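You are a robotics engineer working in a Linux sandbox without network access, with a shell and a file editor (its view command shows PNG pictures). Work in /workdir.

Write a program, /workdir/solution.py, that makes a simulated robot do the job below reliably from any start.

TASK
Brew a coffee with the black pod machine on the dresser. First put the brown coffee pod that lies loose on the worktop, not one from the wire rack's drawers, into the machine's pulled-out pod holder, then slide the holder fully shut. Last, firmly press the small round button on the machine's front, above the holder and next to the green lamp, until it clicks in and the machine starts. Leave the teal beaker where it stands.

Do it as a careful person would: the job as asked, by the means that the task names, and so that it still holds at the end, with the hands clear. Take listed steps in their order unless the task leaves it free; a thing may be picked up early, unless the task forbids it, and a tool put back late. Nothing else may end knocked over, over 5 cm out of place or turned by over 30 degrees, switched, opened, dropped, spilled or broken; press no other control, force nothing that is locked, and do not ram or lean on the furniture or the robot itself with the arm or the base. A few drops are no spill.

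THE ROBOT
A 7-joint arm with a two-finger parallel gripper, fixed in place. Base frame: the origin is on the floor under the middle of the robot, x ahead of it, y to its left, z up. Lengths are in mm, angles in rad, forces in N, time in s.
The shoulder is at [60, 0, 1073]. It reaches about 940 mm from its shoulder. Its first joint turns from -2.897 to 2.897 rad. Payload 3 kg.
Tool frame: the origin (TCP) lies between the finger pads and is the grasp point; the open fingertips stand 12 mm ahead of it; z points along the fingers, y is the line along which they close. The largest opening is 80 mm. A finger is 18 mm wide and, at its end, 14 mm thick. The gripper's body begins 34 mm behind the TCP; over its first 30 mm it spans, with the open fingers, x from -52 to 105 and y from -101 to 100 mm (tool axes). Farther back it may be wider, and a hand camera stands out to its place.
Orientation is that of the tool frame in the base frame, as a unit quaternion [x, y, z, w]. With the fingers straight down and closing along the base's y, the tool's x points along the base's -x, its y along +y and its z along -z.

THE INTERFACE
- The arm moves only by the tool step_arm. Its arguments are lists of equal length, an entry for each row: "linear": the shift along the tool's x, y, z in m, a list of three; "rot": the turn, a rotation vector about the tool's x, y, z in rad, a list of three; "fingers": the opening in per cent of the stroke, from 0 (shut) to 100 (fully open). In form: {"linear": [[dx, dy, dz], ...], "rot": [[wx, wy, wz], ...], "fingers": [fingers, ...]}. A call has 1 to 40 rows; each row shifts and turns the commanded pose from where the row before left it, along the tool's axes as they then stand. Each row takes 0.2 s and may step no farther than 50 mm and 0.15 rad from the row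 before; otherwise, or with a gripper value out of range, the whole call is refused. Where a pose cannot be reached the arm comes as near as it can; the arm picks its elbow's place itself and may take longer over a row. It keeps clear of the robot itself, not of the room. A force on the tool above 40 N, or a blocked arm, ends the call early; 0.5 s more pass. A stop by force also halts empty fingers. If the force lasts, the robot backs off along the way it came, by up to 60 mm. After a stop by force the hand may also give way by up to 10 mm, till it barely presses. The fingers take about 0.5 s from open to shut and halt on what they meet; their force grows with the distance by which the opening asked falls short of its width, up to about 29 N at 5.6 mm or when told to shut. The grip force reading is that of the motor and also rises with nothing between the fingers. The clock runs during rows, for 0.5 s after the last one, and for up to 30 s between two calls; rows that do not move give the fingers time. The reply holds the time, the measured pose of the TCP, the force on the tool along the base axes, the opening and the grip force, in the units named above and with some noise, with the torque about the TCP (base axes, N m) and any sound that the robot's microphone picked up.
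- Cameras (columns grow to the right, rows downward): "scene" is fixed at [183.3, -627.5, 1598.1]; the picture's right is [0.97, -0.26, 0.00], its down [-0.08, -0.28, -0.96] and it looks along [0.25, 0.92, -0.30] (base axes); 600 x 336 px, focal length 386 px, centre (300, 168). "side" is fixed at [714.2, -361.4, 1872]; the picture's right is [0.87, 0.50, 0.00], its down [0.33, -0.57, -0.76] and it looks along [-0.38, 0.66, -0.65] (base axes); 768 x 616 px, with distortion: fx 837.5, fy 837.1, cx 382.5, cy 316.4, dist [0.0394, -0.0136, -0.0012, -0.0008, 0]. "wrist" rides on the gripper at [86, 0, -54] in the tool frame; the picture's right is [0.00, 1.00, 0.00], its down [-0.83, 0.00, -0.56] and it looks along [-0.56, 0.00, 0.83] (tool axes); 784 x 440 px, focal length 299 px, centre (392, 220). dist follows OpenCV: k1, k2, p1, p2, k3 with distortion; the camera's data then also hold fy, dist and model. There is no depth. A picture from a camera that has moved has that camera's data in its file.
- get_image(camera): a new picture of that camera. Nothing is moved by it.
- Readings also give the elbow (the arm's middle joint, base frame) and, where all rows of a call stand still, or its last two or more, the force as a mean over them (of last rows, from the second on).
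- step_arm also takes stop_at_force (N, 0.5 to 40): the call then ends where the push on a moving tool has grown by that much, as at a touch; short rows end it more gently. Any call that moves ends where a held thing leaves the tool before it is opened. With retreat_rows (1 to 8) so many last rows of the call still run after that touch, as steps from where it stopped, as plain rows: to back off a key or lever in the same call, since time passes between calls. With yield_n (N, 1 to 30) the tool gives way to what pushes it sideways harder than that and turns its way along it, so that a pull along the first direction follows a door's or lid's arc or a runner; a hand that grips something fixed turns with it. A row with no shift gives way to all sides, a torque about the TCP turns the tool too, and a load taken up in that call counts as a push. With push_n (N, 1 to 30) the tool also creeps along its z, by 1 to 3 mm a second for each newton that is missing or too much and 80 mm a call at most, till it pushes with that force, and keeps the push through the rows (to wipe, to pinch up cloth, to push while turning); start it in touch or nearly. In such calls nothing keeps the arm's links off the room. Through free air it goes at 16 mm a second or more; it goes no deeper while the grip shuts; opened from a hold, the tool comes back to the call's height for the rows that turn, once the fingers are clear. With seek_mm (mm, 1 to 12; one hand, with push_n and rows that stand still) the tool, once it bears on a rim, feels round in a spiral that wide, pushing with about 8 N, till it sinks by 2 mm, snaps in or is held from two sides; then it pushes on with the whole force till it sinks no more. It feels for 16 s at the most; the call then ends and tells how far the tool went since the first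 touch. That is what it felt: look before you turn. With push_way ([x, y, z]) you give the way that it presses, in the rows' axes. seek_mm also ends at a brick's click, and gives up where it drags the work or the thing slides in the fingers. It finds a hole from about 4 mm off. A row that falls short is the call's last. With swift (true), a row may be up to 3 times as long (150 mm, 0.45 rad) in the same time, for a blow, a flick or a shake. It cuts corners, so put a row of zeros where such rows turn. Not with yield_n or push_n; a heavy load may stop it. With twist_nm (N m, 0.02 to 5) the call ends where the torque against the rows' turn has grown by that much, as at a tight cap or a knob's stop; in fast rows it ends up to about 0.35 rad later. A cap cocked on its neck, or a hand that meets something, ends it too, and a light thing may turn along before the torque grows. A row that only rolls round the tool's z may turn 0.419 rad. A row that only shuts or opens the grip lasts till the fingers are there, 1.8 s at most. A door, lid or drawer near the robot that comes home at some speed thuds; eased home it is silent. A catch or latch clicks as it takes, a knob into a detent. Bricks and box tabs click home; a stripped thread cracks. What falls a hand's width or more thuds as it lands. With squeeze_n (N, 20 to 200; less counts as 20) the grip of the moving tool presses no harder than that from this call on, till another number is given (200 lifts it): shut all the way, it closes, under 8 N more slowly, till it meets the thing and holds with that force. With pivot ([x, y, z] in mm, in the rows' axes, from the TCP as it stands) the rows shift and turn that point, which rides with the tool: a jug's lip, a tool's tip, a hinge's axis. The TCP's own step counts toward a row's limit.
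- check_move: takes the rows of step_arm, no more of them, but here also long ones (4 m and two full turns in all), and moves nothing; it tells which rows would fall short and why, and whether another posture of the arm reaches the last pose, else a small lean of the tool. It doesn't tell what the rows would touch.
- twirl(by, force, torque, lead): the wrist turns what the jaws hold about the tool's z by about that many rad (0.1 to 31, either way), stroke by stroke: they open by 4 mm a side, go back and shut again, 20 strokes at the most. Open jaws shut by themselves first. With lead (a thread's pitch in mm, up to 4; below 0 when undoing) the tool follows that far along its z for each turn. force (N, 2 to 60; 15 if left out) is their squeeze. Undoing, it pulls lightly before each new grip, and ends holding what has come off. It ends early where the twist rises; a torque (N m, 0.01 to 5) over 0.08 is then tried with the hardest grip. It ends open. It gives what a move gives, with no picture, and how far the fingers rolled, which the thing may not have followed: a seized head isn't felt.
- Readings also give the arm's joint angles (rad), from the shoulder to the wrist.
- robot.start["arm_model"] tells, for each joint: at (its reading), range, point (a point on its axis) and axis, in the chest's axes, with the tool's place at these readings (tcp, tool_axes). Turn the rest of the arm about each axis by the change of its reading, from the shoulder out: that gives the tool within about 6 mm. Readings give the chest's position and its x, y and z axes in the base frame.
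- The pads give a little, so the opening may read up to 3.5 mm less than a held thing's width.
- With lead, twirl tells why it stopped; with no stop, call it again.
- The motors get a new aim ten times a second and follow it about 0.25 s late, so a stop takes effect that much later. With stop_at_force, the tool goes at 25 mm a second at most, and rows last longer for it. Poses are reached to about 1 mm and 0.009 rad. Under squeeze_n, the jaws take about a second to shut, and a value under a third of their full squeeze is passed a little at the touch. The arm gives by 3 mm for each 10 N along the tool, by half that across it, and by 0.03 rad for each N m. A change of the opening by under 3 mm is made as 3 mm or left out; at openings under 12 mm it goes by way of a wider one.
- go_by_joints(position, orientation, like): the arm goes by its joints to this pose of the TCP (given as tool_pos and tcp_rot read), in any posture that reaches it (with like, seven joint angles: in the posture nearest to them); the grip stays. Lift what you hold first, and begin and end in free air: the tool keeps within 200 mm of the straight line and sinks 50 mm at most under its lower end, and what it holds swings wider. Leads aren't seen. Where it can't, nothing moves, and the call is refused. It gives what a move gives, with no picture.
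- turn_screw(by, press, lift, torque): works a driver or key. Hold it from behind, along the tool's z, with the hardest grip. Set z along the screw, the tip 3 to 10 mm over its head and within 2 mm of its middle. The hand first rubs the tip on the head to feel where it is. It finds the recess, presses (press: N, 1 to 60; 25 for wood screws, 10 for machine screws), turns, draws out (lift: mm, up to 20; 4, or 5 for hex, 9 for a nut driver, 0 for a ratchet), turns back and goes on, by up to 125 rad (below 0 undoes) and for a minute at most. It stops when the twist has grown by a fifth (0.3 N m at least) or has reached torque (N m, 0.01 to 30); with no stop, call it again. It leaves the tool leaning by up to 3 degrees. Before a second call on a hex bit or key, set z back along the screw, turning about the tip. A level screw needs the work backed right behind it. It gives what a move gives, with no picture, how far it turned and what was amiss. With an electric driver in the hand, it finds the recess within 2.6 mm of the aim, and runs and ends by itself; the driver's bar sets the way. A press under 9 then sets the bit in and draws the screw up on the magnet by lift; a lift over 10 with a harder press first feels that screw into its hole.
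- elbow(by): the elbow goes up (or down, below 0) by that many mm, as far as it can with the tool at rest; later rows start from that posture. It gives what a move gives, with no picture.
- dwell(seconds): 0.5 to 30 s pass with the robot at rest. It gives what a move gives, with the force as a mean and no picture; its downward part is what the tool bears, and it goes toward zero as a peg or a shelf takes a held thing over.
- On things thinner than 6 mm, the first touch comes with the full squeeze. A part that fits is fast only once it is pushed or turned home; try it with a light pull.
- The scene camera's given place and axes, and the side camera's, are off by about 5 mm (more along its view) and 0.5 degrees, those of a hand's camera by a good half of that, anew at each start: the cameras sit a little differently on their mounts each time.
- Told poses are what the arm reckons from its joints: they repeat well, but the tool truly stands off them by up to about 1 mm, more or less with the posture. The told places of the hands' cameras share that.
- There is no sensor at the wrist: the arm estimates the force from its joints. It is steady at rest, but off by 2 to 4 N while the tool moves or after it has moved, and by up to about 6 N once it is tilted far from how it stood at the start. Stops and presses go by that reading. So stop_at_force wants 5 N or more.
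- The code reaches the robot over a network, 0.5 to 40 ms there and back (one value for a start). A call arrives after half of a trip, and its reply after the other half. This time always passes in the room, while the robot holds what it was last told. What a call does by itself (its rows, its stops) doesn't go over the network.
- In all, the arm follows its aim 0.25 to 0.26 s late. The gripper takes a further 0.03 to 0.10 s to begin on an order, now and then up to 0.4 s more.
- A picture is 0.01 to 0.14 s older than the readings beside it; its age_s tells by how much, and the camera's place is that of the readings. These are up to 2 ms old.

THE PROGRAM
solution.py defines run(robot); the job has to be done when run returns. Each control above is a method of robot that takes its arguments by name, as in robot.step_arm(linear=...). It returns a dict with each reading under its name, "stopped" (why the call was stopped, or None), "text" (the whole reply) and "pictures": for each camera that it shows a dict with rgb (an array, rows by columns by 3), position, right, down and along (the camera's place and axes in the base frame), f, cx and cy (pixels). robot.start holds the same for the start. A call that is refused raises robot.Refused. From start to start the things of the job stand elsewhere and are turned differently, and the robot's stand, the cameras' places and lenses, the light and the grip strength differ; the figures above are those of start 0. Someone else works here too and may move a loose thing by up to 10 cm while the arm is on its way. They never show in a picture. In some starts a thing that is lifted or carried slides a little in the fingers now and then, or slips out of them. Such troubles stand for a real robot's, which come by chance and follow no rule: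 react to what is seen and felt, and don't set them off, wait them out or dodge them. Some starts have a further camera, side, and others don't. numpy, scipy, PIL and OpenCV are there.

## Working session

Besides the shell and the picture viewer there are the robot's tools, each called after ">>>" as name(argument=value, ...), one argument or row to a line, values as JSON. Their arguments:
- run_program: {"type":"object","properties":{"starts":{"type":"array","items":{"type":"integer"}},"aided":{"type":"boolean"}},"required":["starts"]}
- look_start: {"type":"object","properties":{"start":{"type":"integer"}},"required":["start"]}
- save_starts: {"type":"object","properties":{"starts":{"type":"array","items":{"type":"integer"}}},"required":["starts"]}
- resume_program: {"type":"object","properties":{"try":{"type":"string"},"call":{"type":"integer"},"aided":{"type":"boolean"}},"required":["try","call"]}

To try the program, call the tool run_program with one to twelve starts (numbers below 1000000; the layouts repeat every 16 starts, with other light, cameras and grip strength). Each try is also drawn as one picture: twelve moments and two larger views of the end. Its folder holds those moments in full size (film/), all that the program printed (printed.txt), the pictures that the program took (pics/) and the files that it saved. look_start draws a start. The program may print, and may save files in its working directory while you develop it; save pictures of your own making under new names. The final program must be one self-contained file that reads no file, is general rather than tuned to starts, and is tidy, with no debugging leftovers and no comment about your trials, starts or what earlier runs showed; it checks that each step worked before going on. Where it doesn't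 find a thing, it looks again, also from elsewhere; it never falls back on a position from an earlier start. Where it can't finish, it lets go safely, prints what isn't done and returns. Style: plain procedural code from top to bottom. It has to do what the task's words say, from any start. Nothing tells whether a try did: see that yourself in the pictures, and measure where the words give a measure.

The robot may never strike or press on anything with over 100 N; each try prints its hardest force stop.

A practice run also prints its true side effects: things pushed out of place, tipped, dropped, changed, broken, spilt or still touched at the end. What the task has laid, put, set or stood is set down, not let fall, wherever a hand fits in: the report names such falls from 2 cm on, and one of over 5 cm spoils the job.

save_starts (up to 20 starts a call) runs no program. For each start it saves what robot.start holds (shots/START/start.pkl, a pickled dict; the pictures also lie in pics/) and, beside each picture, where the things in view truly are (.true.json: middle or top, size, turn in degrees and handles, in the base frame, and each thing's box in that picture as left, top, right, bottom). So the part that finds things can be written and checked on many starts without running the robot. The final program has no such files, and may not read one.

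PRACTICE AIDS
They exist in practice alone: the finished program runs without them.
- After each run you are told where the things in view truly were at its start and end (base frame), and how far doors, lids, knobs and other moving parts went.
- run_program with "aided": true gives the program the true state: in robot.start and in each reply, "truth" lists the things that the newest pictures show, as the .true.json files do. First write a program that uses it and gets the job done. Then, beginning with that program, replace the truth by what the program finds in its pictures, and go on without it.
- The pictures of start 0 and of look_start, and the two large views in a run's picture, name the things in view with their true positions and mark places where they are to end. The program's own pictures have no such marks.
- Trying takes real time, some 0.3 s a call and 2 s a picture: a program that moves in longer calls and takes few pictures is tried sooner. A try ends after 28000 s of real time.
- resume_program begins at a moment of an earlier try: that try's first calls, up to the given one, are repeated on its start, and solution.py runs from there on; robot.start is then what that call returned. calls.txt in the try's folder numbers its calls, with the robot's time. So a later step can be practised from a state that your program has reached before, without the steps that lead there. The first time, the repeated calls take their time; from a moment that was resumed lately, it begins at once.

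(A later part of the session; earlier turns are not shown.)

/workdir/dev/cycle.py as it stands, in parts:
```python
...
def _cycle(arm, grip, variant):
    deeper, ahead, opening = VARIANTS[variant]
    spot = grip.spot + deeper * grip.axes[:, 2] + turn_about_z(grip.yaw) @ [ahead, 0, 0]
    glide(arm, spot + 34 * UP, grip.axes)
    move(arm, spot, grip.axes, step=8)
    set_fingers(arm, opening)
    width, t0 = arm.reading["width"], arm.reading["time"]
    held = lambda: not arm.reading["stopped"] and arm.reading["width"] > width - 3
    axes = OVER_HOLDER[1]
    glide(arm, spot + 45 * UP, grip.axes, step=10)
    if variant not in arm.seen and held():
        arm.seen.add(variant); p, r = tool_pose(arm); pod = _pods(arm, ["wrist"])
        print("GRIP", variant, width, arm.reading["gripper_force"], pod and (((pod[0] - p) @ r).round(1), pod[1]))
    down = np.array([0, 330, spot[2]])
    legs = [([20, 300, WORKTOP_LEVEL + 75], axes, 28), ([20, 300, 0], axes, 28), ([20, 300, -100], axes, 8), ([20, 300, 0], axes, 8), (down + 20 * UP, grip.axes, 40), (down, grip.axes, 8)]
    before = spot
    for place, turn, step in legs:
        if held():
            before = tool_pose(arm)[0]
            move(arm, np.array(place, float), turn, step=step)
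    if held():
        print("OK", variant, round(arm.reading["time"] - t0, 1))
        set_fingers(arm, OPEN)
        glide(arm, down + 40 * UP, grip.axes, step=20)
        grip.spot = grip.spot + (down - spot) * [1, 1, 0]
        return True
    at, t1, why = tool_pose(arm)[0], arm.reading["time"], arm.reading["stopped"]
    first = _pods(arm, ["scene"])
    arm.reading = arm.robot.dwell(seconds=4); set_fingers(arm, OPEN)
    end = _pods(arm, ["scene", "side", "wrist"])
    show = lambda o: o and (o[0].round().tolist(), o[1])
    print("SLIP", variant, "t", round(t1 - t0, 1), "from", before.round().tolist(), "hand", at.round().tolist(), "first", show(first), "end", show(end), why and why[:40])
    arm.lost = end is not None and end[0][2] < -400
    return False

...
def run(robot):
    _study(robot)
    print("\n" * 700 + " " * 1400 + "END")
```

>>> run_program(
  starts=[4007,4011,3021,3023,4005,4006],
  aided=true,
)

```text
start 4007: the program ran to its end; ended at 607 s after 432 calls; force stops 0; side effects: none; picture: runs/050_start4007/film.png
truly, at the start (base frame, mm): coffee pod middle [658.0, 83.0, 925.0], turned 46.0 degrees; coffee machine holder top [626.0, -280.0, 1256.0], turned 180.0 degrees; pod holder middle [614.0, -280.0, 1268.0], slid to 85.0 (shut 0.0, open 85.0); coffee button middle [667.0, -310.0, 1344.0], slid to -0.0 (shut 0.0, open 3.0)
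truly, at the end (base frame, mm): coffee pod middle [627.0, 3.0, 929.0], turned -55.0 degrees; coffee machine holder top [637.0, -280.0, 1256.0], turned 180.0 degrees; pod holder middle [624.0, -280.0, 1268.0], slid to 74.3 (shut 0.0, open 85.0); coffee button middle [667.0, -310.0, 1344.0], slid to -0.0 (shut 0.0, open 3.0); coffee pod middle [680.0, -210.0, 939.0], turned -180.0 degrees; coffee pod middle [750.0, -210.0, 1022.0], turned -180.0 degrees; coffee pod middle [750.0, -210.0, 939.0], turned -180.0 degrees; tea light drawer middle [878.0, 28.0, 984.0], slid to 0.0 (shut 0.0, open 205.0); coffee pod middle [680.0, -280.0, 1022.0], turned -180.0 degrees; saucer middle [903.0, 38.0, 1105.0], turned -86.0 degrees; saucer middle [903.0, 38.0, 1111.0], turned -85.0 degrees; saucer middle [903.0, 38.0, 1118.0], turned -84.0 degrees; saucer middle [903.0, 38.0, 1124.0], turned -82.0 degrees; coffee pod middle [750.0, -280.0, 1022.0], turned -180.0 degrees; coffee pod middle [750.0, -280.0, 939.0], turned -180.0 degrees; espresso beaker middle [710.0, -280.0, 1154.0], turned -180.0 degrees
truly, parts that move: pod holder slides from 0 (shut) to 85 (open) mm: 85 at the start, 74.3 to 85 on the way, 74.3 at the end; coffee button slides from 0 (shut) to 3 (open) mm: -0 at the start, -0 to -0 on the way, -0 at the end; upper pod drawer slides from 0 (shut) to 200 (open) mm: 0 at the start, 0 to 0 on the way, 0 at the end; tea light drawer slides from 0 (shut) to 205 (open) mm: 0 at the start, 0 to 0 on the way, 0 at the end; battery drawer slides from 0 (shut) to 394 (open) mm: 0 at the start, 0 to 0 on the way, 0 at the end; clothes peg drawer slides from 0 (shut) to 205 (open) mm: 0 at the start, 0 to 0 on the way, 0 at the end; lower pod drawer slides from 0 (shut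) to 200 (open) mm: 0 at the start, 0 to 0 on the way, 0 at the end
30.0, -276.0] hand [20.0, 300.0, -271.0] first ([26.0, 219.0, -330.0], 180) end ([26.0, 219.0, -330.0], 180) stopped in row 3: the held thing left th
OK d8 15.7
GRIP d14 43.7 42.9 (array([7.5, 0.6, 1. ]), 1)
OK d14 15.7
SLIP d14 t 11.7 from [19.0, 299.0, -100.0] hand [19.0, 300.0, -0.0] first ([-86.0, 73.0, -322.0], 58) end ([-53.0, -37.0, -326.0], 75) stopped in row 13: the held thing left t




























































































































































































































































































































































































































































































































































































































































































































                                                                                                                                                                                                                                                                                                                                                                                                                                                                                                                                                                                                                                                                                                                                                                                                                                                                                                                                                                                                                                                                                                                                                                                                                                                                                    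                                                                                                                                                                    END

start 4011: the program ran to its end; ended at 633 s after 472 calls; force stops 0; side effects: none; picture: runs/050_start4011/film.png
truly, at the start (base frame, mm): coffee pod middle [158.0, 506.0, 925.0], turned -166.0 degrees; coffee machine holder top [570.0, 245.0, 1256.0], turned -135.0 degrees; pod holder middle [561.0, 236.0, 1268.0], slid to 85.0 (shut 0.0, open 85.0); coffee button middle [620.0, 253.0, 1344.0], slid to -0.0 (shut 0.0, open 3.0)
truly, at the end (base frame, mm): coffee pod middle [301.0, 484.0, 929.0], turned 40.0 degrees; coffee machine holder top [570.0, 245.0, 1256.0], turned -135.0 degrees; pod holder middle [561.0, 236.0, 1268.0], slid to 85.0 (shut 0.0, open 85.0); coffee button middle [620.0, 253.0, 1344.0], slid to -0.0 (shut 0.0, open 3.0); battery drawer middle [304.0, 622.0, 764.0], slid to 0.0 (shut 0.0, open 394.0); tea light drawer middle [531.0, 641.0, 984.0], slid to -0.0 (shut 0.0, open 205.0); clothes peg drawer middle [351.0, 821.0, 984.0], slid to 0.0 (shut 0.0, open 205.0); saucer middle [541.0, 665.0, 1105.0], turned -41.0 degrees; saucer middle [541.0, 665.0, 1111.0], turned -40.0 degrees; saucer middle [541.0, 665.0, 1118.0], turned -39.0 degrees; coffee pod middle [559.0, 332.0, 939.0], turned -135.0 degrees; saucer middle [541.0, 665.0, 1124.0], turned -37.0 degrees; cake plate middle [406.0, 835.0, 1105.0], turned -42.0 degrees; cake plate middle [406.0, 835.0, 1111.0], turned -40.0 degrees; cake plate middle [407.0, 835.0, 1116.0], turned -39.0 degrees; cake plate middle [407.0, 835.0, 1122.0], turned -38.0 degrees
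truly, parts that move: pod holder slides from 0 (shut) to 85 (open) mm: 85 at the start, 85 to 85 on the way, 85 at the end; coffee button slides from 0 (shut) to 3 (open) mm: -0 at the start, -0 to -0 on the way, -0 at the end; upper pod drawer slides from 0 (shut) to 200 (open) mm: 0 at the start, 0 to 0 on the way, 0 at the end; battery drawer slides from 0 (shut) to 394 (open) mm: 0 at the start, 0 to 0 on the way, 0 at the end; clothes peg drawer slides from 0 (shut) to 205 (open) mm: 0 at the start, 0 to 0 on the way, 0 at the end; tea light drawer slides from 0 (shut) to 205 (open) mm: 0 at the start, 0 to 0 on the way, -0 at the end; lower pod drawer slides from 0 (shut) to 200 (open) mm: 0 at the start, 0 to 0 on the way, 0 at the end; cork drawer slides from 0 (shut) to 205 (open) mm: 0 at the start, 0 to 0 on the way, 0 at the end
ng left th
OK d8 15.8
OK d14 15.8
SLIP d8 t 5.3 from [20.0, 300.0, -271.0] hand [20.0, 300.0, -4.0] first ([55.0, 368.0, -323.0], 165) end ([34.0, 375.0, -329.0], 180) stopped in row 10: the held thing left t
OK d14 15.8
SLIP d8 t 2.9 from [-2.0, 329.0, -276.0] hand [21.0, 299.0, -271.0] first ([31.0, 339.0, -324.0], 74) end ([30.0, 340.0, -325.0], 75) stopped in row 3: the held thing left th




























































































































































































































































































































































































































































































































































































































































































































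                                                                                                                                                                                                                                                                                                                                                                                                                                                                                                                                                                                                                                                                                                                                                                                                                                                                                                                                                                                                                                                                                                                                                                                                                                                                                                                                                                                                                                                        END

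start 3021: the program ran to its end; ended at 192 s after 133 calls; force stops 0; side effects: none; picture: runs/050_start3021/film.png
truly, at the start (base frame, mm): coffee pod middle [765.0, 288.0, 925.0], turned -28.0 degrees; coffee machine holder top [528.0, -75.0, 1256.0], turned 135.0 degrees; pod holder middle [519.0, -66.0, 1268.0], slid to 85.0 (shut 0.0, open 85.0); coffee button middle [536.0, -126.0, 1344.0], slid to -0.0 (shut 0.0, open 3.0); pod coffee machine middle [665.0, -212.0, 1235.0], turned -135.0 degrees; espresso beaker middle [587.0, -134.0, 1154.0], turned 135.0 degrees
truly, at the end (base frame, mm): coffee pod middle [699.0, -18.0, 925.0], turned 160.0 degrees; coffee machine holder top [528.0, -75.0, 1256.0], turned 135.0 degrees; pod holder middle [519.0, -66.0, 1268.0], slid to 85.0 (shut 0.0, open 85.0); coffee button middle [536.0, -125.0, 1344.0], slid to -0.0 (shut 0.0, open 3.0); coffee pod middle [616.0, -64.0, 939.0], turned 135.0 degrees; coffee pod middle [566.0, -113.0, 1022.0], turned 135.0 degrees; coffee pod middle [665.0, -113.0, 1022.0], turned 135.0 degrees; coffee pod middle [566.0, -113.0, 939.0], turned 135.0 degrees; coffee pod middle [665.0, -113.0, 939.0], turned 135.0 degrees; coffee pod middle [616.0, -163.0, 1022.0], turned 135.0 degrees; espresso beaker middle [587.0, -134.0, 1154.0], turned 135.0 degrees; coffee pod middle [616.0, -163.0, 939.0], turned 135.0 degrees; coffee pod middle [517.0, -162.0, 1022.0], turned 135.0 degrees; coffee pod middle [517.0, -162.0, 939.0], turned 135.0 degrees; upper pod drawer middle [660.0, -207.0, 1011.0], slid to 0.0 (shut 0.0, open 200.0); coffee pod middle [566.0, -212.0, 1022.0], turned 135.0 degrees
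truly, parts that move: pod holder slides from 0 (shut) to 85 (open) mm: 85 at the start, 85 to 85 on the way, 85 at the end; coffee button slides from 0 (shut) to 3 (open) mm: -0 at the start, -0 to -0 on the way, -0 at the end; upper pod drawer slides from 0 (shut) to 200 (open) mm: 0 at the start, 0 to 0 on the way, 0 at the end; battery drawer slides from 0 (shut) to 394 (open) mm: 0 at the start, 0 to 0 on the way, 0 at the end; tea light drawer slides from 0 (shut) to 205 (open) mm: 0 at the start, 0 to 0 on the way, 0 at the end; clothes peg drawer slides from 0 (shut) to 205 (open) mm: 0 at the start, 0 to 0 on the way, 0 at the end; lower pod drawer slides from 0 (shut) to 200 (open) mm: 0 at the start, 0 to 0 on the way, 0 at the end; right china cupboard door turns from 0 (shut) to 100 (open) degrees: 0 at the start, 0 to 0 on the way, 0 at the end
P d14 t 7.9 from [21.0, 301.0, -1.0] hand [21.0, 300.0, -42.0] first ([-46.0, -14.0, -321.0], 91) end ([-34.0, -4.0, -326.0], 75) stopped in row 6: the held thing left th
GRIP d8 45.8 21.7 (array([ 7.3, -0.3,  6.3]), 0)
SLIP d8 t 8.5 from [20.0, 299.0, -272.0] hand [19.0, 300.0, -64.0] first ([70.0, 176.0, -318.0], 173) end ([80.0, 161.0, -330.0], 180) stopped in row 8: the held thing left th




























































































































































































































































































































































































































































































































































































































































































































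                                                                                                                                                                                                                                                                                                                                                                                                                                                                                                                                                                                                                                                                                                                                                                                                                                                                                                                                                                                                                                                                                                                                                                                                                                                                                                                                                                                                                                                        END

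start 3023: the program ran to its end; ended at 336 s after 308 calls; force stops 0; side effects: coffee pod h7 on the floor; picture: runs/050_start3023/film.png
truly, at the start (base frame, mm): coffee pod middle [721.0, 254.0, 925.0], turned -39.0 degrees; coffee machine holder top [726.0, -30.0, 1256.0], turned 180.0 degrees; pod holder middle [714.0, -30.0, 1268.0], slid to 85.0 (shut 0.0, open 85.0); coffee button middle [767.0, -60.0, 1344.0], slid to -0.0 (shut 0.0, open 3.0)
truly, at the end (base frame, mm): coffee pod middle [642.0, -389.0, 19.0], turned -39.0 degrees; coffee machine holder top [726.0, -30.0, 1256.0], turned 180.0 degrees; pod holder middle [714.0, -30.0, 1268.0], slid to 85.0 (shut 0.0, open 85.0); coffee button middle [767.0, -60.0, 1344.0], slid to -0.0 (shut 0.0, open 3.0); saucer middle [1003.0, 288.0, 1124.0], turned -82.0 degrees; saucer middle [1003.0, 287.0, 1118.0], turned -84.0 degrees; saucer middle [1003.0, 288.0, 1111.0], turned -85.0 degrees; saucer middle [1003.0, 287.0, 1105.0], turned -86.0 degrees; tea light drawer middle [978.0, 277.0, 984.0], slid to 0.0 (shut 0.0, open 205.0); coffee pod middle [850.0, 40.0, 1022.0], turned 180.0 degrees; coffee pod middle [780.0, 40.0, 939.0], turned 180.0 degrees; espresso beaker middle [810.0, -30.0, 1154.0], turned 180.0 degrees; coffee pod middle [850.0, 40.0, 939.0], turned 180.0 degrees; cake plate middle [1028.0, 503.0, 1122.0], turned -83.0 degrees; cake plate middle [1028.0, 503.0, 1116.0], turned -84.0 degrees; cake plate middle [1028.0, 503.0, 1111.0], turned -85.0 degrees
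truly, parts that move: pod holder slides from 0 (shut) to 85 (open) mm: 85 at the start, 85 to 85 on the way, 85 at the end; coffee button slides from 0 (shut) to 3 (open) mm: -0 at the start, -0 to -0 on the way, -0 at the end; upper pod drawer slides from 0 (shut) to 200 (open) mm: 0 at the start, 0 to 0 on the way, 0 at the end; tea light drawer slides from 0 (shut) to 205 (open) mm: 0 at the start, 0 to 0 on the way, 0 at the end; battery drawer slides from 0 (shut) to 394 (open) mm: 0 at the start, 0 to 0 on the way, 0 at the end; lower pod drawer slides from 0 (shut) to 200 (open) mm: 0 at the start, 0 to 0 on the way, 0 at the end; clothes peg drawer slides from 0 (shut) to 205 (open) mm: 0 at the start, 0 to 0 on the way, 0 at the end; teaspoon drawer slides from 0 (shut) to 394 (open) mm: 0 at the start, 0 to 0 on the way, 0 at the end
4 43.2 40.1 (array([8.2, 0.8, 0.2]), 1)
SLIP d14 t 13.6 from [21.0, 301.0, -1.0] hand [11.0, 315.0, -157.0] first ([62.0, 229.0, -326.0], 173) end ([69.0, 195.0, -330.0], 180) stopped in row 5: the held thing left th
SLIP d14 t 13.5 from [20.0, 300.0, 0.0] hand [12.0, 312.0, -127.0] first ([-411.0, 29.0, -912.0], 108) end ([-80.0, -360.0, -1236.0], 75) stopped in row 4: the held thing left th




























































































































































































































































































































































































































































































































































































































































































































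                                                                                                                                                                                                                                                                                                                                                                                                                                                                                                                                                                                                                                                                                                                                                                                                                                                                                                                                                                                                                                                                                                                                                                                                                                                                                                                                                                                                                                                        END

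start 4005: the program ran to its end; ended at 533 s after 580 calls; force stops 0; side effects: coffee pod h7 on the floor; picture: runs/050_start4005/film.png
truly, at the start (base frame, mm): coffee pod middle [831.0, 216.0, 925.0], turned -130.0 degrees; coffee machine holder top [528.0, -146.0, 1256.0], turned 135.0 degrees; pod holder middle [519.0, -137.0, 1268.0], slid to 85.0 (shut 0.0, open 85.0); coffee button middle [536.0, -196.0, 1344.0], slid to -0.0 (shut 0.0, open 3.0)
truly, at the end (base frame, mm): coffee pod middle [1370.0, 839.0, 19.0], turned -19.0 degrees; coffee machine holder top [528.0, -146.0, 1256.0], turned 135.0 degrees; pod holder middle [519.0, -137.0, 1268.0], slid to 85.0 (shut 0.0, open 85.0); coffee button middle [536.0, -196.0, 1344.0], slid to -0.0 (shut 0.0, open 3.0); saucer middle [948.0, -117.0, 1124.0], turned -127.0 degrees; saucer middle [948.0, -117.0, 1118.0], turned -129.0 degrees; saucer middle [948.0, -117.0, 1111.0], turned -130.0 degrees; coffee pod middle [665.0, -184.0, 1022.0], turned 135.0 degrees; tea light drawer middle [923.0, -107.0, 984.0], slid to 0.0 (shut 0.0, open 205.0); espresso beaker middle [587.0, -205.0, 1154.0], turned 135.0 degrees; coffee pod middle [615.0, -134.0, 939.0], turned 135.0 degrees; coffee pod middle [566.0, -184.0, 1022.0], turned 135.0 degrees; bowl middle [980.0, -88.0, 1394.0], turned -133.0 degrees; pod coffee machine middle [665.0, -283.0, 1235.0], turned -135.0 degrees; coffee pod middle [665.0, -184.0, 939.0], turned 135.0 degrees; coffee pod middle [615.0, -233.0, 1022.0], turned 135.0 degrees
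truly, parts that move: pod holder slides from 0 (shut) to 85 (open) mm: 85 at the start, 85 to 85 on the way, 85 at the end; coffee button slides from 0 (shut) to 3 (open) mm: -0 at the start, -0 to -0 on the way, -0 at the end; upper pod drawer slides from 0 (shut) to 200 (open) mm: 0 at the start, 0 to 0 on the way, 0 at the end; battery drawer slides from 0 (shut) to 394 (open) mm: 0 at the start, 0 to 0 on the way, 0 at the end; clothes peg drawer slides from 0 (shut) to 205 (open) mm: 0 at the start, 0 to 0 on the way, 0 at the end; tea light drawer slides from 0 (shut) to 205 (open) mm: 0 at the start, 0 to 0 on the way, 0 at the end; lower pod drawer slides from 0 (shut) to 200 (open) mm: 0 at the start, 0 to 0 on the way, 0 at the end; teaspoon drawer slides from 0 (shut) to 394 (open) mm: 0 at the start, 0 to 0 on the way, 0 at the end
topped in row 4: the held thing left th
SLIP d14 t 3.4 from [6.0, 353.0, -281.0] hand [20.0, 300.0, -271.0] first ([49.0, 342.0, -328.0], 75) end ([79.0, 345.0, -328.0], 75) stopped in row 6: the held thing left th
SLIP d14 t 5.5 from [20.0, 300.0, -271.0] hand [20.0, 300.0, -79.0] first ([-317.0, 522.0, -739.0], 90) end ([-107.0, 1292.0, -1238.0], 75) stopped in row 8: the held thing left th




























































































































































































































































































































































































































































































































































































































































































































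                                                                                                                                                                                                                                                                                                                                                                                                                                                                                                                                                                                                                                                                                                                                                                                                                                                                                                                                                                                                                                                                                                                                                                                                                                                                                                                                                                                                                                                        END

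start 4006: the program ran to its end; ended at 407 s after 405 calls; force stops 0; side effects: coffee pod h7 on the floor; picture: runs/050_start4006/film.png
truly, at the start (base frame, mm): coffee pod middle [640.0, 179.0, 925.0], turned 30.0 degrees; coffee machine holder top [457.0, -75.0, 1256.0], turned 135.0 degrees; pod holder middle [448.0, -66.0, 1268.0], slid to 85.0 (shut 0.0, open 85.0); coffee button middle [465.0, -125.0, 1344.0], slid to -0.0 (shut 0.0, open 3.0); pod coffee machine middle [594.0, -212.0, 1235.0], turned -135.0 degrees; espresso beaker middle [516.0, -134.0, 1154.0], turned 135.0 degrees; mug middle [562.0, -319.0, 1536.0], turned -138.0 degrees
truly, at the end (base frame, mm): coffee pod middle [-64.0, 530.0, 19.0], turned -136.0 degrees; coffee machine holder top [458.0, -76.0, 1256.0], turned 135.0 degrees; pod holder middle [449.0, -68.0, 1268.0], slid to 82.9 (shut 0.0, open 85.0); coffee button middle [465.0, -125.0, 1344.0], slid to -0.0 (shut 0.0, open 3.0); saucer middle [878.0, -46.0, 1124.0], turned -127.0 degrees; saucer middle [877.0, -46.0, 1118.0], turned -129.0 degrees; saucer middle [878.0, -46.0, 1111.0], turned -130.0 degrees; saucer middle [877.0, -46.0, 1105.0], turned -131.0 degrees; bowl middle [909.0, -17.0, 1394.0], turned -133.0 degrees; espresso beaker middle [516.0, -134.0, 1154.0], turned 135.0 degrees; coffee pod middle [594.0, -113.0, 1022.0], turned 135.0 degrees; tea light drawer middle [853.0, -36.0, 984.0], slid to 0.0 (shut 0.0, open 205.0); pod coffee machine middle [594.0, -212.0, 1235.0], turned -135.0 degrees; coffee pod middle [495.0, -113.0, 1022.0], turned 135.0 degrees; coffee pod middle [544.0, -64.0, 939.0], turned 135.0 degrees; cake plate middle [1047.0, 88.0, 1122.0], turned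 -128.0 degrees
truly, parts that move: pod holder slides from 0 (shut) to 85 (open) mm: 85 at the start, 82.9 to 85 on the way, 82.9 at the end; coffee button slides from 0 (shut) to 3 (open) mm: -0 at the start, -0 to -0 on the way, -0 at the end; upper pod drawer slides from 0 (shut) to 200 (open) mm: 0 at the start, 0 to 0 on the way, 0 at the end; tea light drawer slides from 0 (shut) to 205 (open) mm: 0 at the start, 0 to 0 on the way, 0 at the end; battery drawer slides from 0 (shut) to 394 (open) mm: 0 at the start, 0 to 0 on the way, 0 at the end; lower pod drawer slides from 0 (shut) to 200 (open) mm: 0 at the start, 0 to 0 on the way, 0 at the end; clothes peg drawer slides from 0 (shut) to 205 (open) mm: 0 at the start, 0 to 0 on the way, 0 at the end; cork drawer slides from 0 (shut) to 205 (open) mm: 0 at the start, 0 to 0 on the way, 0 at the end
ray([7.8, 0.5, 0.5]), 0)
SLIP d14 t 3.3 from [7.0, 287.0, -281.0] hand [20.0, 300.0, -272.0] first ([-99.0, 280.0, -330.0], 180) end ([-99.0, 280.0, -330.0], 180) stopped in row 6: the held thing left th
OK d14 16.4
SLIP d14 t 5.8 from [19.0, 300.0, -271.0] hand [20.0, 301.0, -31.0] first ([-359.0, 224.0, -751.0], 118) end ([-797.0, 55.0, -1236.0], 75) stopped in row 9: the held thing left th




























































































































































































































































































































































































































































































































































































































































































































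                                                                                                                                                                                                                                                                                                                                                                                                                                                                                                                                                                                                                                                                                                                                                                                                                                                                                                                                                                                                                                                                                                                                                                                                                                                                                                                                                                                                                                                        END
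```

```bash
cd /workdir; cp dev/good_v7.py solution.py; for d in runs/050_*; do echo == $d; grep -E "^(SLIP|OK|GRIP)" $d/printed.txt | sed 's/stopped in row//; s/the held thing left th/L/; s/\.0//g' | cut -c1-170; done
```

```text
== runs/050_start3021
GRIP d14 43.8 22.4 (array([7. , 0.7, 2. ]), 1)
SLIP d14 t 7.9 from [21, 301, -1] hand [21, 300, -42] first ([-46, -14, -321], 91) end ([-34, -4, -326], 75)  6: L
GRIP d8 45.8 21.7 (array([ 7.3, -0.3,  6.3]), 0)
SLIP d8 t 8.5 from [20, 299, -272] hand [19, 300, -64] first ([70, 176, -318], 173) end ([80, 161, -330], 180)  8: L
== runs/050_start3023
GRIP d14 43.2 40.1 (array([8.2, 0.8, 0.2]), 1)
SLIP d14 t 13.6 from [21, 301, -1] hand [11, 315, -157] first ([62, 229, -326], 173) end ([69, 195, -330], 180)  5: L
SLIP d14 t 13.5 from [20, 300, 0] hand [12, 312, -127] first ([-411, 29, -912], 108) end ([-80, -360, -1236], 75)  4: L
== runs/050_start4005
GRIP d8 45.9 26.3 (array([ 7.2, -0.5,  8.1]), 0)
OK d8 17
GRIP d14 44.5 26.2 (array([ 7.7, -0.9,  3.5]), 1)
SLIP d14 t 3.7 from [3, 331, -281] hand [20, 300, -271] first ([-116, 314, -331], 180) end ([-114, 314, -332], 180)  6: L
SLIP d8 t 3 from [1, 287, -276] hand [20, 301, -271] first ([-2, 217, -332], 180) end ([-2, 217, -332], 180)  4: L
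SLIP d14 t 3.4 from [6, 353, -281] hand [20, 300, -271] first ([49, 342, -328], 75) end ([79, 345, -328], 75)  6: L
SLIP d14 t 5.5 from [20, 300, -271] hand [20, 300, -79] first ([-317, 522, -739], 90) end ([-107, 1292, -1238], 75)  8: L
== runs/050_start4006
GRIP d8 46 30.7 (array([6.7, 0.1, 6.4]), 0)
SLIP d8 t 9.5 from [20, 300, 0] hand [20, 301, -101] first ([-7, 481, -327], 176) end ([-10, 488, -330], 180)  14: the held thing left t
SLIP d8 t 3.6 from [-23, 308, -276] hand [20, 300, -272] first ([37, 267, -326], 75) end ([51, 275, -326], 75)  6: L
GRIP d14 43.6 31.1 (array([7.8, 0.5, 0.5]), 0)
SLIP d14 t 3.3 from [7, 287, -281] hand [20, 300, -272] first ([-99, 280, -330], 180) end ([-99, 280, -330], 180)  6: L
OK d14 16.4
SLIP d14 t 5.8 from [19, 300, -271] hand [20, 301, -31] first ([-359, 224, -751], 118) end ([-797, 55, -1236], 75)  9: L
== runs/050_start4007
GRIP d8 45.9 43.1 (array([7.1, 0.3, 6.9]), 0)
SLIP d8 t 5.6 from [20, 300, -271] hand [19, 301, 1] first ([25, 289, -319], 57) end ([91, 215, -330], 180)  11: the held thing left t
OK d8 15.8
SLIP d8 t 2.8 from [0, 330, -276] hand [20, 300, -271] first ([26, 219, -330], 180) end ([26, 219, -330], 180)  3: L
OK d8 15.7
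GRIP d14 43.7 42.9 (array([7.5, 0.6, 1. ]), 1)
OK d14 15.7
SLIP d14 t 11.7 from [19, 299, -100] hand [19, 300, -0] first ([-86, 73, -322], 58) end ([-53, -37, -326], 75)  13: the held thing left t
== runs/050_start4011
GRIP d14 43.2 23.7 (array([5.9, 1.1, 0.5]), 0)
OK d14 17
OK d14 16.3
GRIP d8 45.8 24 (array([6.4, 1.2, 5.4]), 1)
SLIP d8 t 2.9 from [-2, 329, -276] hand [20, 299, -271] first ([2, 327, -329], 0) end ([2, 327, -329], 0)  4: L
SLIP d14 t 3 from [7, 326, -282] hand [20, 300, -271] first ([94, 349, -326], 174) end ([91, 353, -329], 180)  3: L
OK d8 15.8
OK d14 15.8
SLIP d8 t 5.3 from [20, 300, -271] hand [20, 300, -4] first ([55, 368, -323], 165) end ([34, 375, -329], 180)  10: the held thing left t
OK d14 15.8
SLIP d8 t 2.9 from [-2, 329, -276] hand [21, 299, -271] first ([31, 339, -324], 74) end ([30, 340, -325], 75)  3: L
```

```bash
cd /workdir; python3 - <<'E'
s=open('dev/cycle.py').read()
s=s.replace('''held = lambda: not arm.reading["stopped"] and arm.reading["width"] > width - 3''','''force = arm.reading["gripper_force"]
    held = lambda: not arm.reading["stopped"] and arm.reading["width"] > width - 3 and arm.reading["gripper_force"] > 0.25 * force''')
s=s.replace('print("OK", variant, round(arm.reading["time"] - t0, 1))','print("OK", variant, width, force, arm.reading["gripper_force"], round(arm.reading["time"] - t0, 1))')
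s=s.replace('print("SLIP", variant, "t"','print("SLIP", variant, width, force, "t"')
s=s.replace('why and why[:40])','why and why[11:30])')
s=s.replace('print("\\n" * 700 + " " * 1400 + "END")','print(" " * 2400 + "END")')
open('dev/cycle.py','w').write(s)
E
(cat dev/good_v7.py dev/cycle.py; echo 'VARIANTS={"o445":(0,0,44.5/.8),"o435":(0,0,43.5/.8)}') > solution.py
```

```text
(no output)
```

>>> run_program(
  starts=[4007,4011,3021,3023,4005,4006],
  aided=true,
)

```text
start 4007: the program ran to its end; ended at 292 s after 216 calls; force stops 0; side effects: coffee pod h7 on the floor; picture: runs/051_start4007/film.png
truly, at the start (base frame, mm): coffee pod middle [658.0, 83.0, 925.0], turned 46.0 degrees; coffee machine holder top [626.0, -280.0, 1256.0], turned 180.0 degrees; pod holder middle [614.0, -280.0, 1268.0], slid to 85.0 (shut 0.0, open 85.0); coffee button middle [667.0, -310.0, 1344.0], slid to -0.0 (shut 0.0, open 3.0)
truly, at the end (base frame, mm): coffee pod middle [455.0, 67.0, 19.0], turned -76.0 degrees; coffee machine holder top [626.0, -280.0, 1256.0], turned 180.0 degrees; pod holder middle [614.0, -280.0, 1268.0], slid to 85.0 (shut 0.0, open 85.0); coffee button middle [667.0, -310.0, 1344.0], slid to -0.0 (shut 0.0, open 3.0); saucer middle [903.0, 38.0, 1124.0], turned -82.0 degrees; saucer middle [903.0, 38.0, 1118.0], turned -84.0 degrees; saucer middle [903.0, 38.0, 1111.0], turned -85.0 degrees; saucer middle [903.0, 38.0, 1105.0], turned -86.0 degrees; coffee pod middle [750.0, -210.0, 1022.0], turned -180.0 degrees; espresso beaker middle [710.0, -280.0, 1154.0], turned 180.0 degrees; tea light drawer middle [878.0, 28.0, 984.0], slid to 0.0 (shut 0.0, open 205.0); bowl middle [905.0, 81.0, 1394.0], turned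 -88.0 degrees; pod coffee machine middle [820.0, -280.0, 1235.0], turned -90.0 degrees; coffee pod middle [680.0, -210.0, 939.0], turned -180.0 degrees; coffee pod middle [680.0, -280.0, 1022.0], turned -180.0 degrees; coffee pod middle [750.0, -210.0, 939.0], turned -180.0 degrees
truly, parts that move: pod holder slides from 0 (shut) to 85 (open) mm: 85 at the start, 85 to 85 on the way, 85 at the end; coffee button slides from 0 (shut) to 3 (open) mm: -0 at the start, -0 to -0 on the way, -0 at the end; upper pod drawer slides from 0 (shut) to 200 (open) mm: 0 at the start, 0 to 0 on the way, 0 at the end; tea light drawer slides from 0 (shut) to 205 (open) mm: 0 at the start, 0 to 0 on the way, 0 at the end; battery drawer slides from 0 (shut) to 394 (open) mm: 0 at the start, 0 to 0 on the way, 0 at the end; clothes peg drawer slides from 0 (shut) to 205 (open) mm: 0 at the start, 0 to 0 on the way, 0 at the end; lower pod drawer slides from 0 (shut) to 200 (open) mm: 0 at the start, 0 to 0 on the way, 0 at the end
8.0] first ([-258.0, 249.0, -373.0], 49) end ([-172.0, 346.0, -1236.0], 75) row 6: the held thi
                                                                                                                                                                                                                                                                                                                                                                                                                                                                                                                                                                                                                                                                                                                                                                                                                                                                                                                                                                                                                                                                                                                                                                                                                                                                                                                  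                                                                                                                                                                                                                                                                                                                                                                                                                                                                                                                                                                                                                                                                                                                                                                                                                                                                                                                                                                                                                                                                                                                                                                              END

start 4011: the program ran to its end; ended at 571 s after 423 calls; force stops 0; side effects: none; picture: runs/051_start4011/film.png
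truly, at the start (base frame, mm): coffee pod middle [158.0, 506.0, 925.0], turned -166.0 degrees; coffee machine holder top [570.0, 245.0, 1256.0], turned -135.0 degrees; pod holder middle [561.0, 236.0, 1268.0], slid to 85.0 (shut 0.0, open 85.0); coffee button middle [620.0, 253.0, 1344.0], slid to -0.0 (shut 0.0, open 3.0)
truly, at the end (base frame, mm): coffee pod middle [321.0, 495.0, 925.0], turned 97.0 degrees; coffee machine holder top [570.0, 245.0, 1256.0], turned -135.0 degrees; pod holder middle [561.0, 236.0, 1268.0], slid to 85.0 (shut 0.0, open 85.0); coffee button middle [620.0, 253.0, 1344.0], slid to -0.0 (shut 0.0, open 3.0); battery drawer middle [304.0, 622.0, 764.0], slid to 0.0 (shut 0.0, open 394.0); tea light drawer middle [531.0, 641.0, 984.0], slid to -0.0 (shut 0.0, open 205.0); clothes peg drawer middle [351.0, 821.0, 984.0], slid to 0.0 (shut 0.0, open 205.0); saucer middle [541.0, 665.0, 1105.0], turned -41.0 degrees; saucer middle [541.0, 665.0, 1111.0], turned -40.0 degrees; saucer middle [541.0, 665.0, 1118.0], turned -39.0 degrees; saucer middle [541.0, 665.0, 1124.0], turned -37.0 degrees; coffee pod middle [559.0, 332.0, 939.0], turned -135.0 degrees; cake plate middle [406.0, 835.0, 1105.0], turned -42.0 degrees; cake plate middle [406.0, 835.0, 1111.0], turned -40.0 degrees; cake plate middle [407.0, 835.0, 1116.0], turned -39.0 degrees; cake plate middle [407.0, 835.0, 1122.0], turned -38.0 degrees
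truly, parts that move: pod holder slides from 0 (shut) to 85 (open) mm: 85 at the start, 85 to 85 on the way, 85 at the end; coffee button slides from 0 (shut) to 3 (open) mm: -0 at the start, -0 to -0 on the way, -0 at the end; upper pod drawer slides from 0 (shut) to 200 (open) mm: 0 at the start, 0 to 0 on the way, 0 at the end; battery drawer slides from 0 (shut) to 394 (open) mm: 0 at the start, 0 to 0 on the way, 0 at the end; clothes peg drawer slides from 0 (shut) to 205 (open) mm: 0 at the start, 0 to 0 on the way, 0 at the end; tea light drawer slides from 0 (shut) to 205 (open) mm: 0 at the start, 0 to 0 on the way, -0 at the end; lower pod drawer slides from 0 (shut) to 200 (open) mm: 0 at the start, 0 to 0 on the way, 0 at the end
, -162.0] first ([14.0, 295.0, -322.0], 66) end ([-1.0, 294.0, -325.0], 75) row 5: the held thi
                                                                                                                                                                                                                                                                                                                                                                                                                                                                                                                                                                                                                                                                                                                                                                                                                                                                                                                                                                                                                                                                                                                                                                                                                                                                                                                                                                                                                                                                                                                                                                                                             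                                                                                                                                                                                                                                                                                                                                                                                                                                                                                                                                                                                                                                                                                                                                                                                                                                                                                   END

start 3021: the program ran to its end; ended at 118 s after 74 calls; force stops 0; side effects: none; picture: runs/051_start3021/film.png
truly, at the start (base frame, mm): coffee pod middle [765.0, 288.0, 925.0], turned -28.0 degrees; coffee machine holder top [528.0, -75.0, 1256.0], turned 135.0 degrees; pod holder middle [519.0, -66.0, 1268.0], slid to 85.0 (shut 0.0, open 85.0); coffee button middle [536.0, -126.0, 1344.0], slid to -0.0 (shut 0.0, open 3.0); pod coffee machine middle [665.0, -212.0, 1235.0], turned -135.0 degrees; espresso beaker middle [587.0, -134.0, 1154.0], turned 135.0 degrees
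truly, at the end (base frame, mm): coffee pod middle [763.0, 159.0, 925.0], turned -28.0 degrees; coffee machine holder top [528.0, -75.0, 1256.0], turned 135.0 degrees; pod holder middle [519.0, -66.0, 1268.0], slid to 85.0 (shut 0.0, open 85.0); coffee button middle [536.0, -126.0, 1344.0], slid to -0.0 (shut 0.0, open 3.0); tea light drawer middle [923.0, -36.0, 984.0], slid to 0.0 (shut 0.0, open 205.0); coffee pod middle [566.0, -113.0, 939.0], turned 135.0 degrees; coffee pod middle [566.0, -113.0, 1022.0], turned 135.0 degrees; clothes peg drawer middle [1104.0, 144.0, 984.0], slid to 0.0 (shut 0.0, open 205.0); coffee pod middle [615.0, -163.0, 939.0], turned 135.0 degrees; coffee pod middle [615.0, -163.0, 1022.0], turned 135.0 degrees; espresso beaker middle [587.0, -134.0, 1154.0], turned 135.0 degrees; upper pod drawer middle [659.0, -207.0, 1011.0], slid to 0.0 (shut 0.0, open 200.0); lower pod drawer middle [659.0, -207.0, 928.0], slid to 0.0 (shut 0.0, open 200.0); wire pod rack middle [665.0, -212.0, 1000.0], turned -135.0 degrees; coffee pod middle [516.0, -163.0, 1022.0], turned 135.0 degrees; coffee pod middle [566.0, -212.0, 1022.0], turned 135.0 degrees
truly, parts that move: pod holder slides from 0 (shut) to 85 (open) mm: 85 at the start, 85 to 85 on the way, 85 at the end; coffee button slides from 0 (shut) to 3 (open) mm: -0 at the start, -0 to -0 on the way, -0 at the end; upper pod drawer slides from 0 (shut) to 200 (open) mm: 0 at the start, 0 to 0 on the way, 0 at the end; battery drawer slides from 0 (shut) to 394 (open) mm: 0 at the start, 0 to 0 on the way, 0 at the end; tea light drawer slides from 0 (shut) to 205 (open) mm: 0 at the start, 0 to 0 on the way, 0 at the end; clothes peg drawer slides from 0 (shut) to 205 (open) mm: 0 at the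 start, 0 to 0 on the way, 0 at the end; lower pod drawer slides from 0 (shut) to 200 (open) mm: 0 at the start, 0 to 0 on the way, 0 at the end; right china cupboard door turns from 0 (shut) to 100 (open) degrees: 0 at the start, 0 to 0 on the way, 0 at the end
44.4 20.9 21.5 16.4
GRIP o435 45.2 3.0 (array([ 5.2,  0. , 16.3]), 1)
OK o435 45.2 2.6 2.5 16.4
                                                                                                                                                                                                                                                                                                                                                                                                                                                                                                                                                                                                                                                                                                                                                                                                                                                                                                                                                                                                                                                                                                                                                                                                                                                                                                                                                                                                                                                                                                                                                                                                                                                                                                                                                                                                                                                                                                                                                                                                                                                                                                                         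                                                                                                                                                                                                                                                                                                                                                                       END

start 3023: the program ran to its end; ended at 81 s after 59 calls; force stops 0; side effects: coffee pod h7 on the floor; picture: runs/051_start3023/film.png
truly, at the start (base frame, mm): coffee pod middle [721.0, 254.0, 925.0], turned -39.0 degrees; coffee machine holder top [726.0, -30.0, 1256.0], turned 180.0 degrees; pod holder middle [714.0, -30.0, 1268.0], slid to 85.0 (shut 0.0, open 85.0); coffee button middle [767.0, -60.0, 1344.0], slid to -0.0 (shut 0.0, open 3.0)
truly, at the end (base frame, mm): coffee pod middle [619.0, 244.0, 15.0], turned -176.0 degrees; coffee machine holder top [726.0, -30.0, 1256.0], turned 180.0 degrees; pod holder middle [714.0, -30.0, 1268.0], slid to 85.0 (shut 0.0, open 85.0); coffee button middle [767.0, -60.0, 1344.0], slid to -0.0 (shut 0.0, open 3.0); saucer middle [1003.0, 288.0, 1124.0], turned -82.0 degrees; saucer middle [1003.0, 287.0, 1118.0], turned -84.0 degrees; saucer middle [1003.0, 288.0, 1111.0], turned -85.0 degrees; saucer middle [1003.0, 287.0, 1105.0], turned -86.0 degrees; coffee pod middle [850.0, 40.0, 1022.0], turned 180.0 degrees; espresso beaker middle [810.0, -30.0, 1154.0], turned 180.0 degrees; tea light drawer middle [978.0, 277.0, 984.0], slid to 0.0 (shut 0.0, open 205.0); bowl middle [1005.0, 330.0, 1394.0], turned -88.0 degrees; pod coffee machine middle [920.0, -30.0, 1235.0], turned -90.0 degrees; coffee pod middle [780.0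, 40.0, 939.0], turned 180.0 degrees; coffee pod middle [850.0, 40.0, 939.0], turned 180.0 degrees; cake plate middle [1028.0, 503.0, 1122.0], turned -83.0 degrees
truly, parts that move: pod holder slides from 0 (shut) to 85 (open) mm: 85 at the start, 85 to 85 on the way, 85 at the end; coffee button slides from 0 (shut) to 3 (open) mm: -0 at the start, -0 to -0 on the way, -0 at the end; upper pod drawer slides from 0 (shut) to 200 (open) mm: 0 at the start, 0 to 0 on the way, 0 at the end; tea light drawer slides from 0 (shut) to 205 (open) mm: 0 at the start, 0 to 0 on the way, 0 at the end; battery drawer slides from 0 (shut) to 394 (open) mm: 0 at the start, 0 to 0 on the way, 0 at the end; lower pod drawer slides from 0 (shut) to 200 (open) mm: 0 at the start, 0 to 0 on the way, 0 at the end; clothes peg drawer slides from 0 (shut) to 205 (open) mm: 0 at the start, 0 to 0 on the way, 0 at the end
.0] first ([-292.0, 350.0, -515.0], 82) end ([-114.0, 273.0, -1240.0], 180) row 9: the held thi
                                                                                                                                                                                                                                                                                                                                                                                                                                                                                                                                                                                                                                                                                                                                                                                                                                                                                                                                                                                                                                                                                                                                                                                                                                                                                                                                                                                                                                          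                                                                                                                                                                                                                                                                                                                                                                                                                                                                                                                                                                                                                                                                                                                                                                                                                                                                                                                                                                                                                                                      END

start 4005: the program ran to its end; ended at 702 s after 630 calls; force stops 0; side effects: none; picture: runs/051_start4005/film.png
truly, at the start (base frame, mm): coffee pod middle [831.0, 216.0, 925.0], turned -130.0 degrees; coffee machine holder top [528.0, -146.0, 1256.0], turned 135.0 degrees; pod holder middle [519.0, -137.0, 1268.0], slid to 85.0 (shut 0.0, open 85.0); coffee button middle [536.0, -196.0, 1344.0], slid to -0.0 (shut 0.0, open 3.0)
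truly, at the end (base frame, mm): coffee pod middle [10.0, 188.0, 65.0], turned -96.0 degrees; coffee machine holder top [528.0, -146.0, 1256.0], turned 135.0 degrees; pod holder middle [519.0, -137.0, 1268.0], slid to 85.0 (shut 0.0, open 85.0); coffee button middle [536.0, -196.0, 1344.0], slid to -0.0 (shut 0.0, open 3.0); saucer middle [948.0, -117.0, 1124.0], turned -127.0 degrees; saucer middle [948.0, -117.0, 1118.0], turned -129.0 degrees; saucer middle [948.0, -117.0, 1111.0], turned -130.0 degrees; saucer middle [948.0, -117.0, 1105.0], turned -131.0 degrees; bowl middle [980.0, -88.0, 1394.0], turned -133.0 degrees; espresso beaker middle [587.0, -205.0, 1154.0], turned 135.0 degrees; coffee pod middle [665.0, -184.0, 1022.0], turned 135.0 degrees; pod coffee machine middle [665.0, -283.0, 1235.0], turned -135.0 degrees; tea light drawer middle [923.0, -107.0, 984.0], slid to 0.0 (shut 0.0, open 205.0); coffee pod middle [566.0, -184.0, 1022.0], turned 135.0 degrees; bowl middle [1109.0, 41.0, 1394.0], turned -136.0 degrees; coffee pod middle [615.0, -134.0, 939.0], turned 135.0 degrees
truly, parts that move: pod holder slides from 0 (shut) to 85 (open) mm: 85 at the start, 85 to 85 on the way, 85 at the end; coffee button slides from 0 (shut) to 3 (open) mm: -0 at the start, -0 to -0 on the way, -0 at the end; upper pod drawer slides from 0 (shut) to 200 (open) mm: 0 at the start, 0 to 0 on the way, 0 at the end; battery drawer slides from 0 (shut) to 394 (open) mm: 0 at the start, 0 to 0 on the way, 0 at the end; clothes peg drawer slides from 0 (shut) to 205 (open) mm: 0 at the start, 0 to 0 on the way, 0 at the end; tea light drawer slides from 0 (shut) to 205 (open) mm: 0 at the start, 0 to 0 on the way, 0 at the end; lower pod drawer slides from 0 (shut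) to 200 (open) mm: 0 at the start, 0 to 0 on the way, 0 at the end; teaspoon drawer slides from 0 (shut) to 394 (open) mm: 0 at the start, 0 to 0 on the way, 0 at the end
.0] first ([-286.0, 93.0, -469.0], 107) end ([-602.0, -132.0, -1192.0], 76) row 12: the held th
                                                                                                                                                                                                                                                                                                                                                                                                                                                                                                                                                                                                                                                                                                                                                                                                                                                                                                                                                                                                                                                                                                                                                                                                                                                                                                                                                                                                                                                                                                                                                                                                                                                                                                                                                                                                                                                                                                                                                                                                                                                                                                                                                                                                                    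                                                                                                                                                                                                                                                                            END

start 4006: the program ran to its end; ended at 35 s after 32 calls; force stops 0; side effects: coffee pod h7 on the floor; picture: runs/051_start4006/film.png
truly, at the start (base frame, mm): coffee pod middle [640.0, 179.0, 925.0], turned 30.0 degrees; coffee machine holder top [457.0, -75.0, 1256.0], turned 135.0 degrees; pod holder middle [448.0, -66.0, 1268.0], slid to 85.0 (shut 0.0, open 85.0); coffee button middle [465.0, -125.0, 1344.0], slid to -0.0 (shut 0.0, open 3.0); pod coffee machine middle [594.0, -212.0, 1235.0], turned -135.0 degrees; espresso beaker middle [516.0, -134.0, 1154.0], turned 135.0 degrees; mug middle [562.0, -319.0, 1536.0], turned -138.0 degrees
truly, at the end (base frame, mm): coffee pod middle [530.0, 457.0, 15.0], turned -51.0 degrees; coffee machine holder top [457.0, -75.0, 1256.0], turned 135.0 degrees; pod holder middle [448.0, -66.0, 1268.0], slid to 85.0 (shut 0.0, open 85.0); coffee button middle [465.0, -125.0, 1344.0], slid to -0.0 (shut 0.0, open 3.0); coffee pod middle [544.0, -64.0, 939.0], turned 135.0 degrees; battery drawer middle [834.0, 191.0, 764.0], slid to 0.0 (shut 0.0, open 394.0); coffee pod middle [594.0, -113.0, 939.0], turned 135.0 degrees; tea light drawer middle [853.0, -36.0, 984.0], slid to 0.0 (shut 0.0, open 205.0); coffee pod middle [495.0, -113.0, 939.0], turned 135.0 degrees; saucer middle [877.0, -46.0, 1105.0], turned -131.0 degrees; saucer middle [878.0, -46.0, 1111.0], turned -130.0 degrees; saucer middle [877.0, -46.0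, 1118.0], turned -129.0 degrees; saucer middle [878.0, -46.0, 1124.0], turned -127.0 degrees; espresso beaker middle [516.0, -134.0, 1154.0], turned 135.0 degrees; upper pod drawer middle [589.0, -207.0, 1011.0], slid to 0.0 (shut 0.0, open 200.0); lower pod drawer middle [589.0, -207.0, 928.0], slid to 0.0 (shut 0.0, open 200.0)
truly, parts that move: pod holder slides from 0 (shut) to 85 (open) mm: 85 at the start, 85 to 85 on the way, 85 at the end; coffee button slides from 0 (shut) to 3 (open) mm: -0 at the start, -0 to -0 on the way, -0 at the end; upper pod drawer slides from 0 (shut) to 200 (open) mm: 0 at the start, 0 to 0 on the way, 0 at the end; tea light drawer slides from 0 (shut) to 205 (open) mm: 0 at the start, 0 to 0 on the way, 0 at the end; battery drawer slides from 0 (shut) to 394 (open) mm: 0 at the start, 0 to 0 on the way, 0 at the end; lower pod drawer slides from 0 (shut) to 200 (open) mm: 0 at the start, 0 to 0 on the way, 0 at the end
0] first ([-146.0, 266.0, -335.0], 136) end ([-325.0, 427.0, -1240.0], 180) row 6: the held thi
                                                                                                                                                                                                                                                                                                                                                                                                                                                                                                                                                                                                                                                                                                                                                                                                                                                                                                                                                                                                                                                                                                                                                                                                                                                                                                                                                                            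                                                                                                                                                                                                                                                                                                                                                                                                                                                                                                                                                                                                                                                                                                                                                                                                                                                                                                                                                                                                                                                                                                                    END
```

```bash
cd /workdir; cp dev/good_v7.py solution.py; cat > dev/show.sh <<'E'
for d in runs/$1_*; do echo == $d; grep -E "^(SLIP|OK|GRIP|Trace)" $d/printed.txt | sed 's/\.0,/,/g; s/\.0\]/]/g; s/array//' | cut -c1-170; done
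E
bash dev/show.sh 051
```

```text
== runs/051_start3021
GRIP o445 44.4 21.0 (([ 7.3,  0.1, 14.9]), 0)
OK o445 44.4 21.3 21.2 16.6
OK o445 44.4 21.3 22.2 16.4
OK o445 44.4 20.9 21.5 16.4
GRIP o435 45.2 3.0 (([ 5.2,  0. , 16.3]), 1)
OK o435 45.2 2.6 2.5 16.4
== runs/051_start3023
GRIP o445 44.6 38.0 (([ 7.8,  0.2, 14.7]), 1)
OK o445 44.6 38.3 37.9 15.9
OK o445 44.6 38.0 37.9 15.9
GRIP o435 44.9 18.5 (([ 7.8,  0.2, 14.2]), 0)
SLIP o435 44.9 18.2 t 5.0 from [21, 300, -271] hand [20, 300, -54] first ([-292, 350, -515], 82) end ([-114, 273, -1240], 180) row 9: the held thi
== runs/051_start4005
GRIP o435 44.9 17.4 (([ 8.1, -0.3, 17.6]), 0)
SLIP o435 44.9 17.7 t 5.4 from [20, 300, -271] hand [20, 300, -176] first ([61, 273, -327], 76) end ([62, 277, -328], 75) row 4: the held thi
OK o435 44.8 17.9 16.8 16.2
SLIP o435 44.7 17.9 t 3.5 from [0, 330, -269] hand [20, 300, -270] first ([45, 390, -331], 177) end ([45, 390, -332], 180) row 4: the held thi
OK o435 44.7 18.1 17.4 16.5
OK o435 44.7 17.3 19.3 17.1
SLIP o435 44.5 18.3 t 1.7 from [0, 330, -314] hand [0, 330, -268] first ([-1, 325, -332], 0) end ([-1, 325, -332], 0) row 6: the held thi
GRIP o445 44.2 24.9 (([ 6.2, -1.1, 16.1]), 0)
OK o445 44.2 25.2 24.8 16.6
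OK o445 44.2 24.9 24.7 16.9
OK o445 44.2 24.9 24.7 16.5
OK o445 44.2 24.9 25.0 16.6
OK o445 44.2 24.6 25.2 16.6
OK o445 44.2 24.9 24.9 16.6
OK o445 44.2 25.0 24.4 16.6
OK o445 44.2 25.2 24.7 16.6
SLIP o435 44.5 17.7 t 12.4 from [20, 300, -101] hand [20, 301, -12] first ([-286, 93, -469], 107) end ([-602, -132, -1192], 76) row 12: the held th
== runs/051_start4006
SLIP o435 44.9 18.0 t 2.1 from [-50, 309, -314] hand [-50, 308, -269] first ([-146, 266, -335], 136) end ([-325, 427, -1240], 180) row 6: the held thi
== runs/051_start4007
GRIP o435 44.8 17.3 (([ 6.4,  0.3, 15.8]), 1)
SLIP o435 44.8 16.4 t 14.8 from [21, 299, -0] hand [-1, 330, -294] first ([37, 344, -326], 75) end ([36, 346, -326], 75) row 9: the held thi
GRIP o445 44.5 40.8 (([ 6.6,  0.5, 14.5]), 0)
OK o445 44.5 41.1 40.8 16.0
OK o435 44.8 16.4 20.5 15.7
SLIP o445 45.1 3.6 t 16.3 from [-1, 329, -293] hand [1, 329, -313] first ([2, 329, -330], 0) end ([2, 329, -330], 0) row 4: the held thi
SLIP o445 44.8 4.4 t 4.1 from [20, 300, -271] hand [19, 300, -169] first ([62, 274, -330], 0) end ([62, 274, -330], 0) row 4: the held thi
SLIP o435 44.5 16.5 t 3.9 from [20, 300, -272] hand [19, 300, -196] first ([25, 309, -329], 1) end ([22, 313, -330], 0) row 3: the held thi
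SLIP o435 44.8 16.7 t 10.1 from [20, 300, -101] hand [19, 301, -58] first ([-258, 249, -373], 49) end ([-172, 346, -1236], 75) row 6: the held thi
== runs/051_start4011
GRIP o445 44.5 23.4 (([ 5.8,  0.8, 13.8]), 0)
OK o445 44.5 23.0 23.6 17.0
SLIP o435 44.5 18.6 t 1.6 from [0, 330, -314] hand [-1, 330, -268] first ([-65, 297, -329], 180) end ([-65, 297, -329], 180) row 6: the held thi
OK o445 44.8 23.6 23.9 16.2
SLIP o445 44.8 23.2 t 4.6 from [20, 299, -271] hand [20, 299, -94] first ([111, 304, -329], 179) end ([111, 303, -329], 180) row 7: the held thi
GRIP o435 44.5 17.9 (([ 6.5,  1.3, 14.7]), 0)
SLIP o435 44.5 18.1 t 3.2 from [1, 352, -268] hand [20, 300, -271] first ([36, 323, -325], 75) end ([36, 320, -325], 75) row 3: the held thi
OK o435 44.8 18.8 18.8 15.8
SLIP o445 44.8 23.9 t 4.2 from [20, 299, -271] hand [20, 300, -162] first ([14, 295, -322], 66) end ([-1, 294, -325], 75) row 5: the held thi
```

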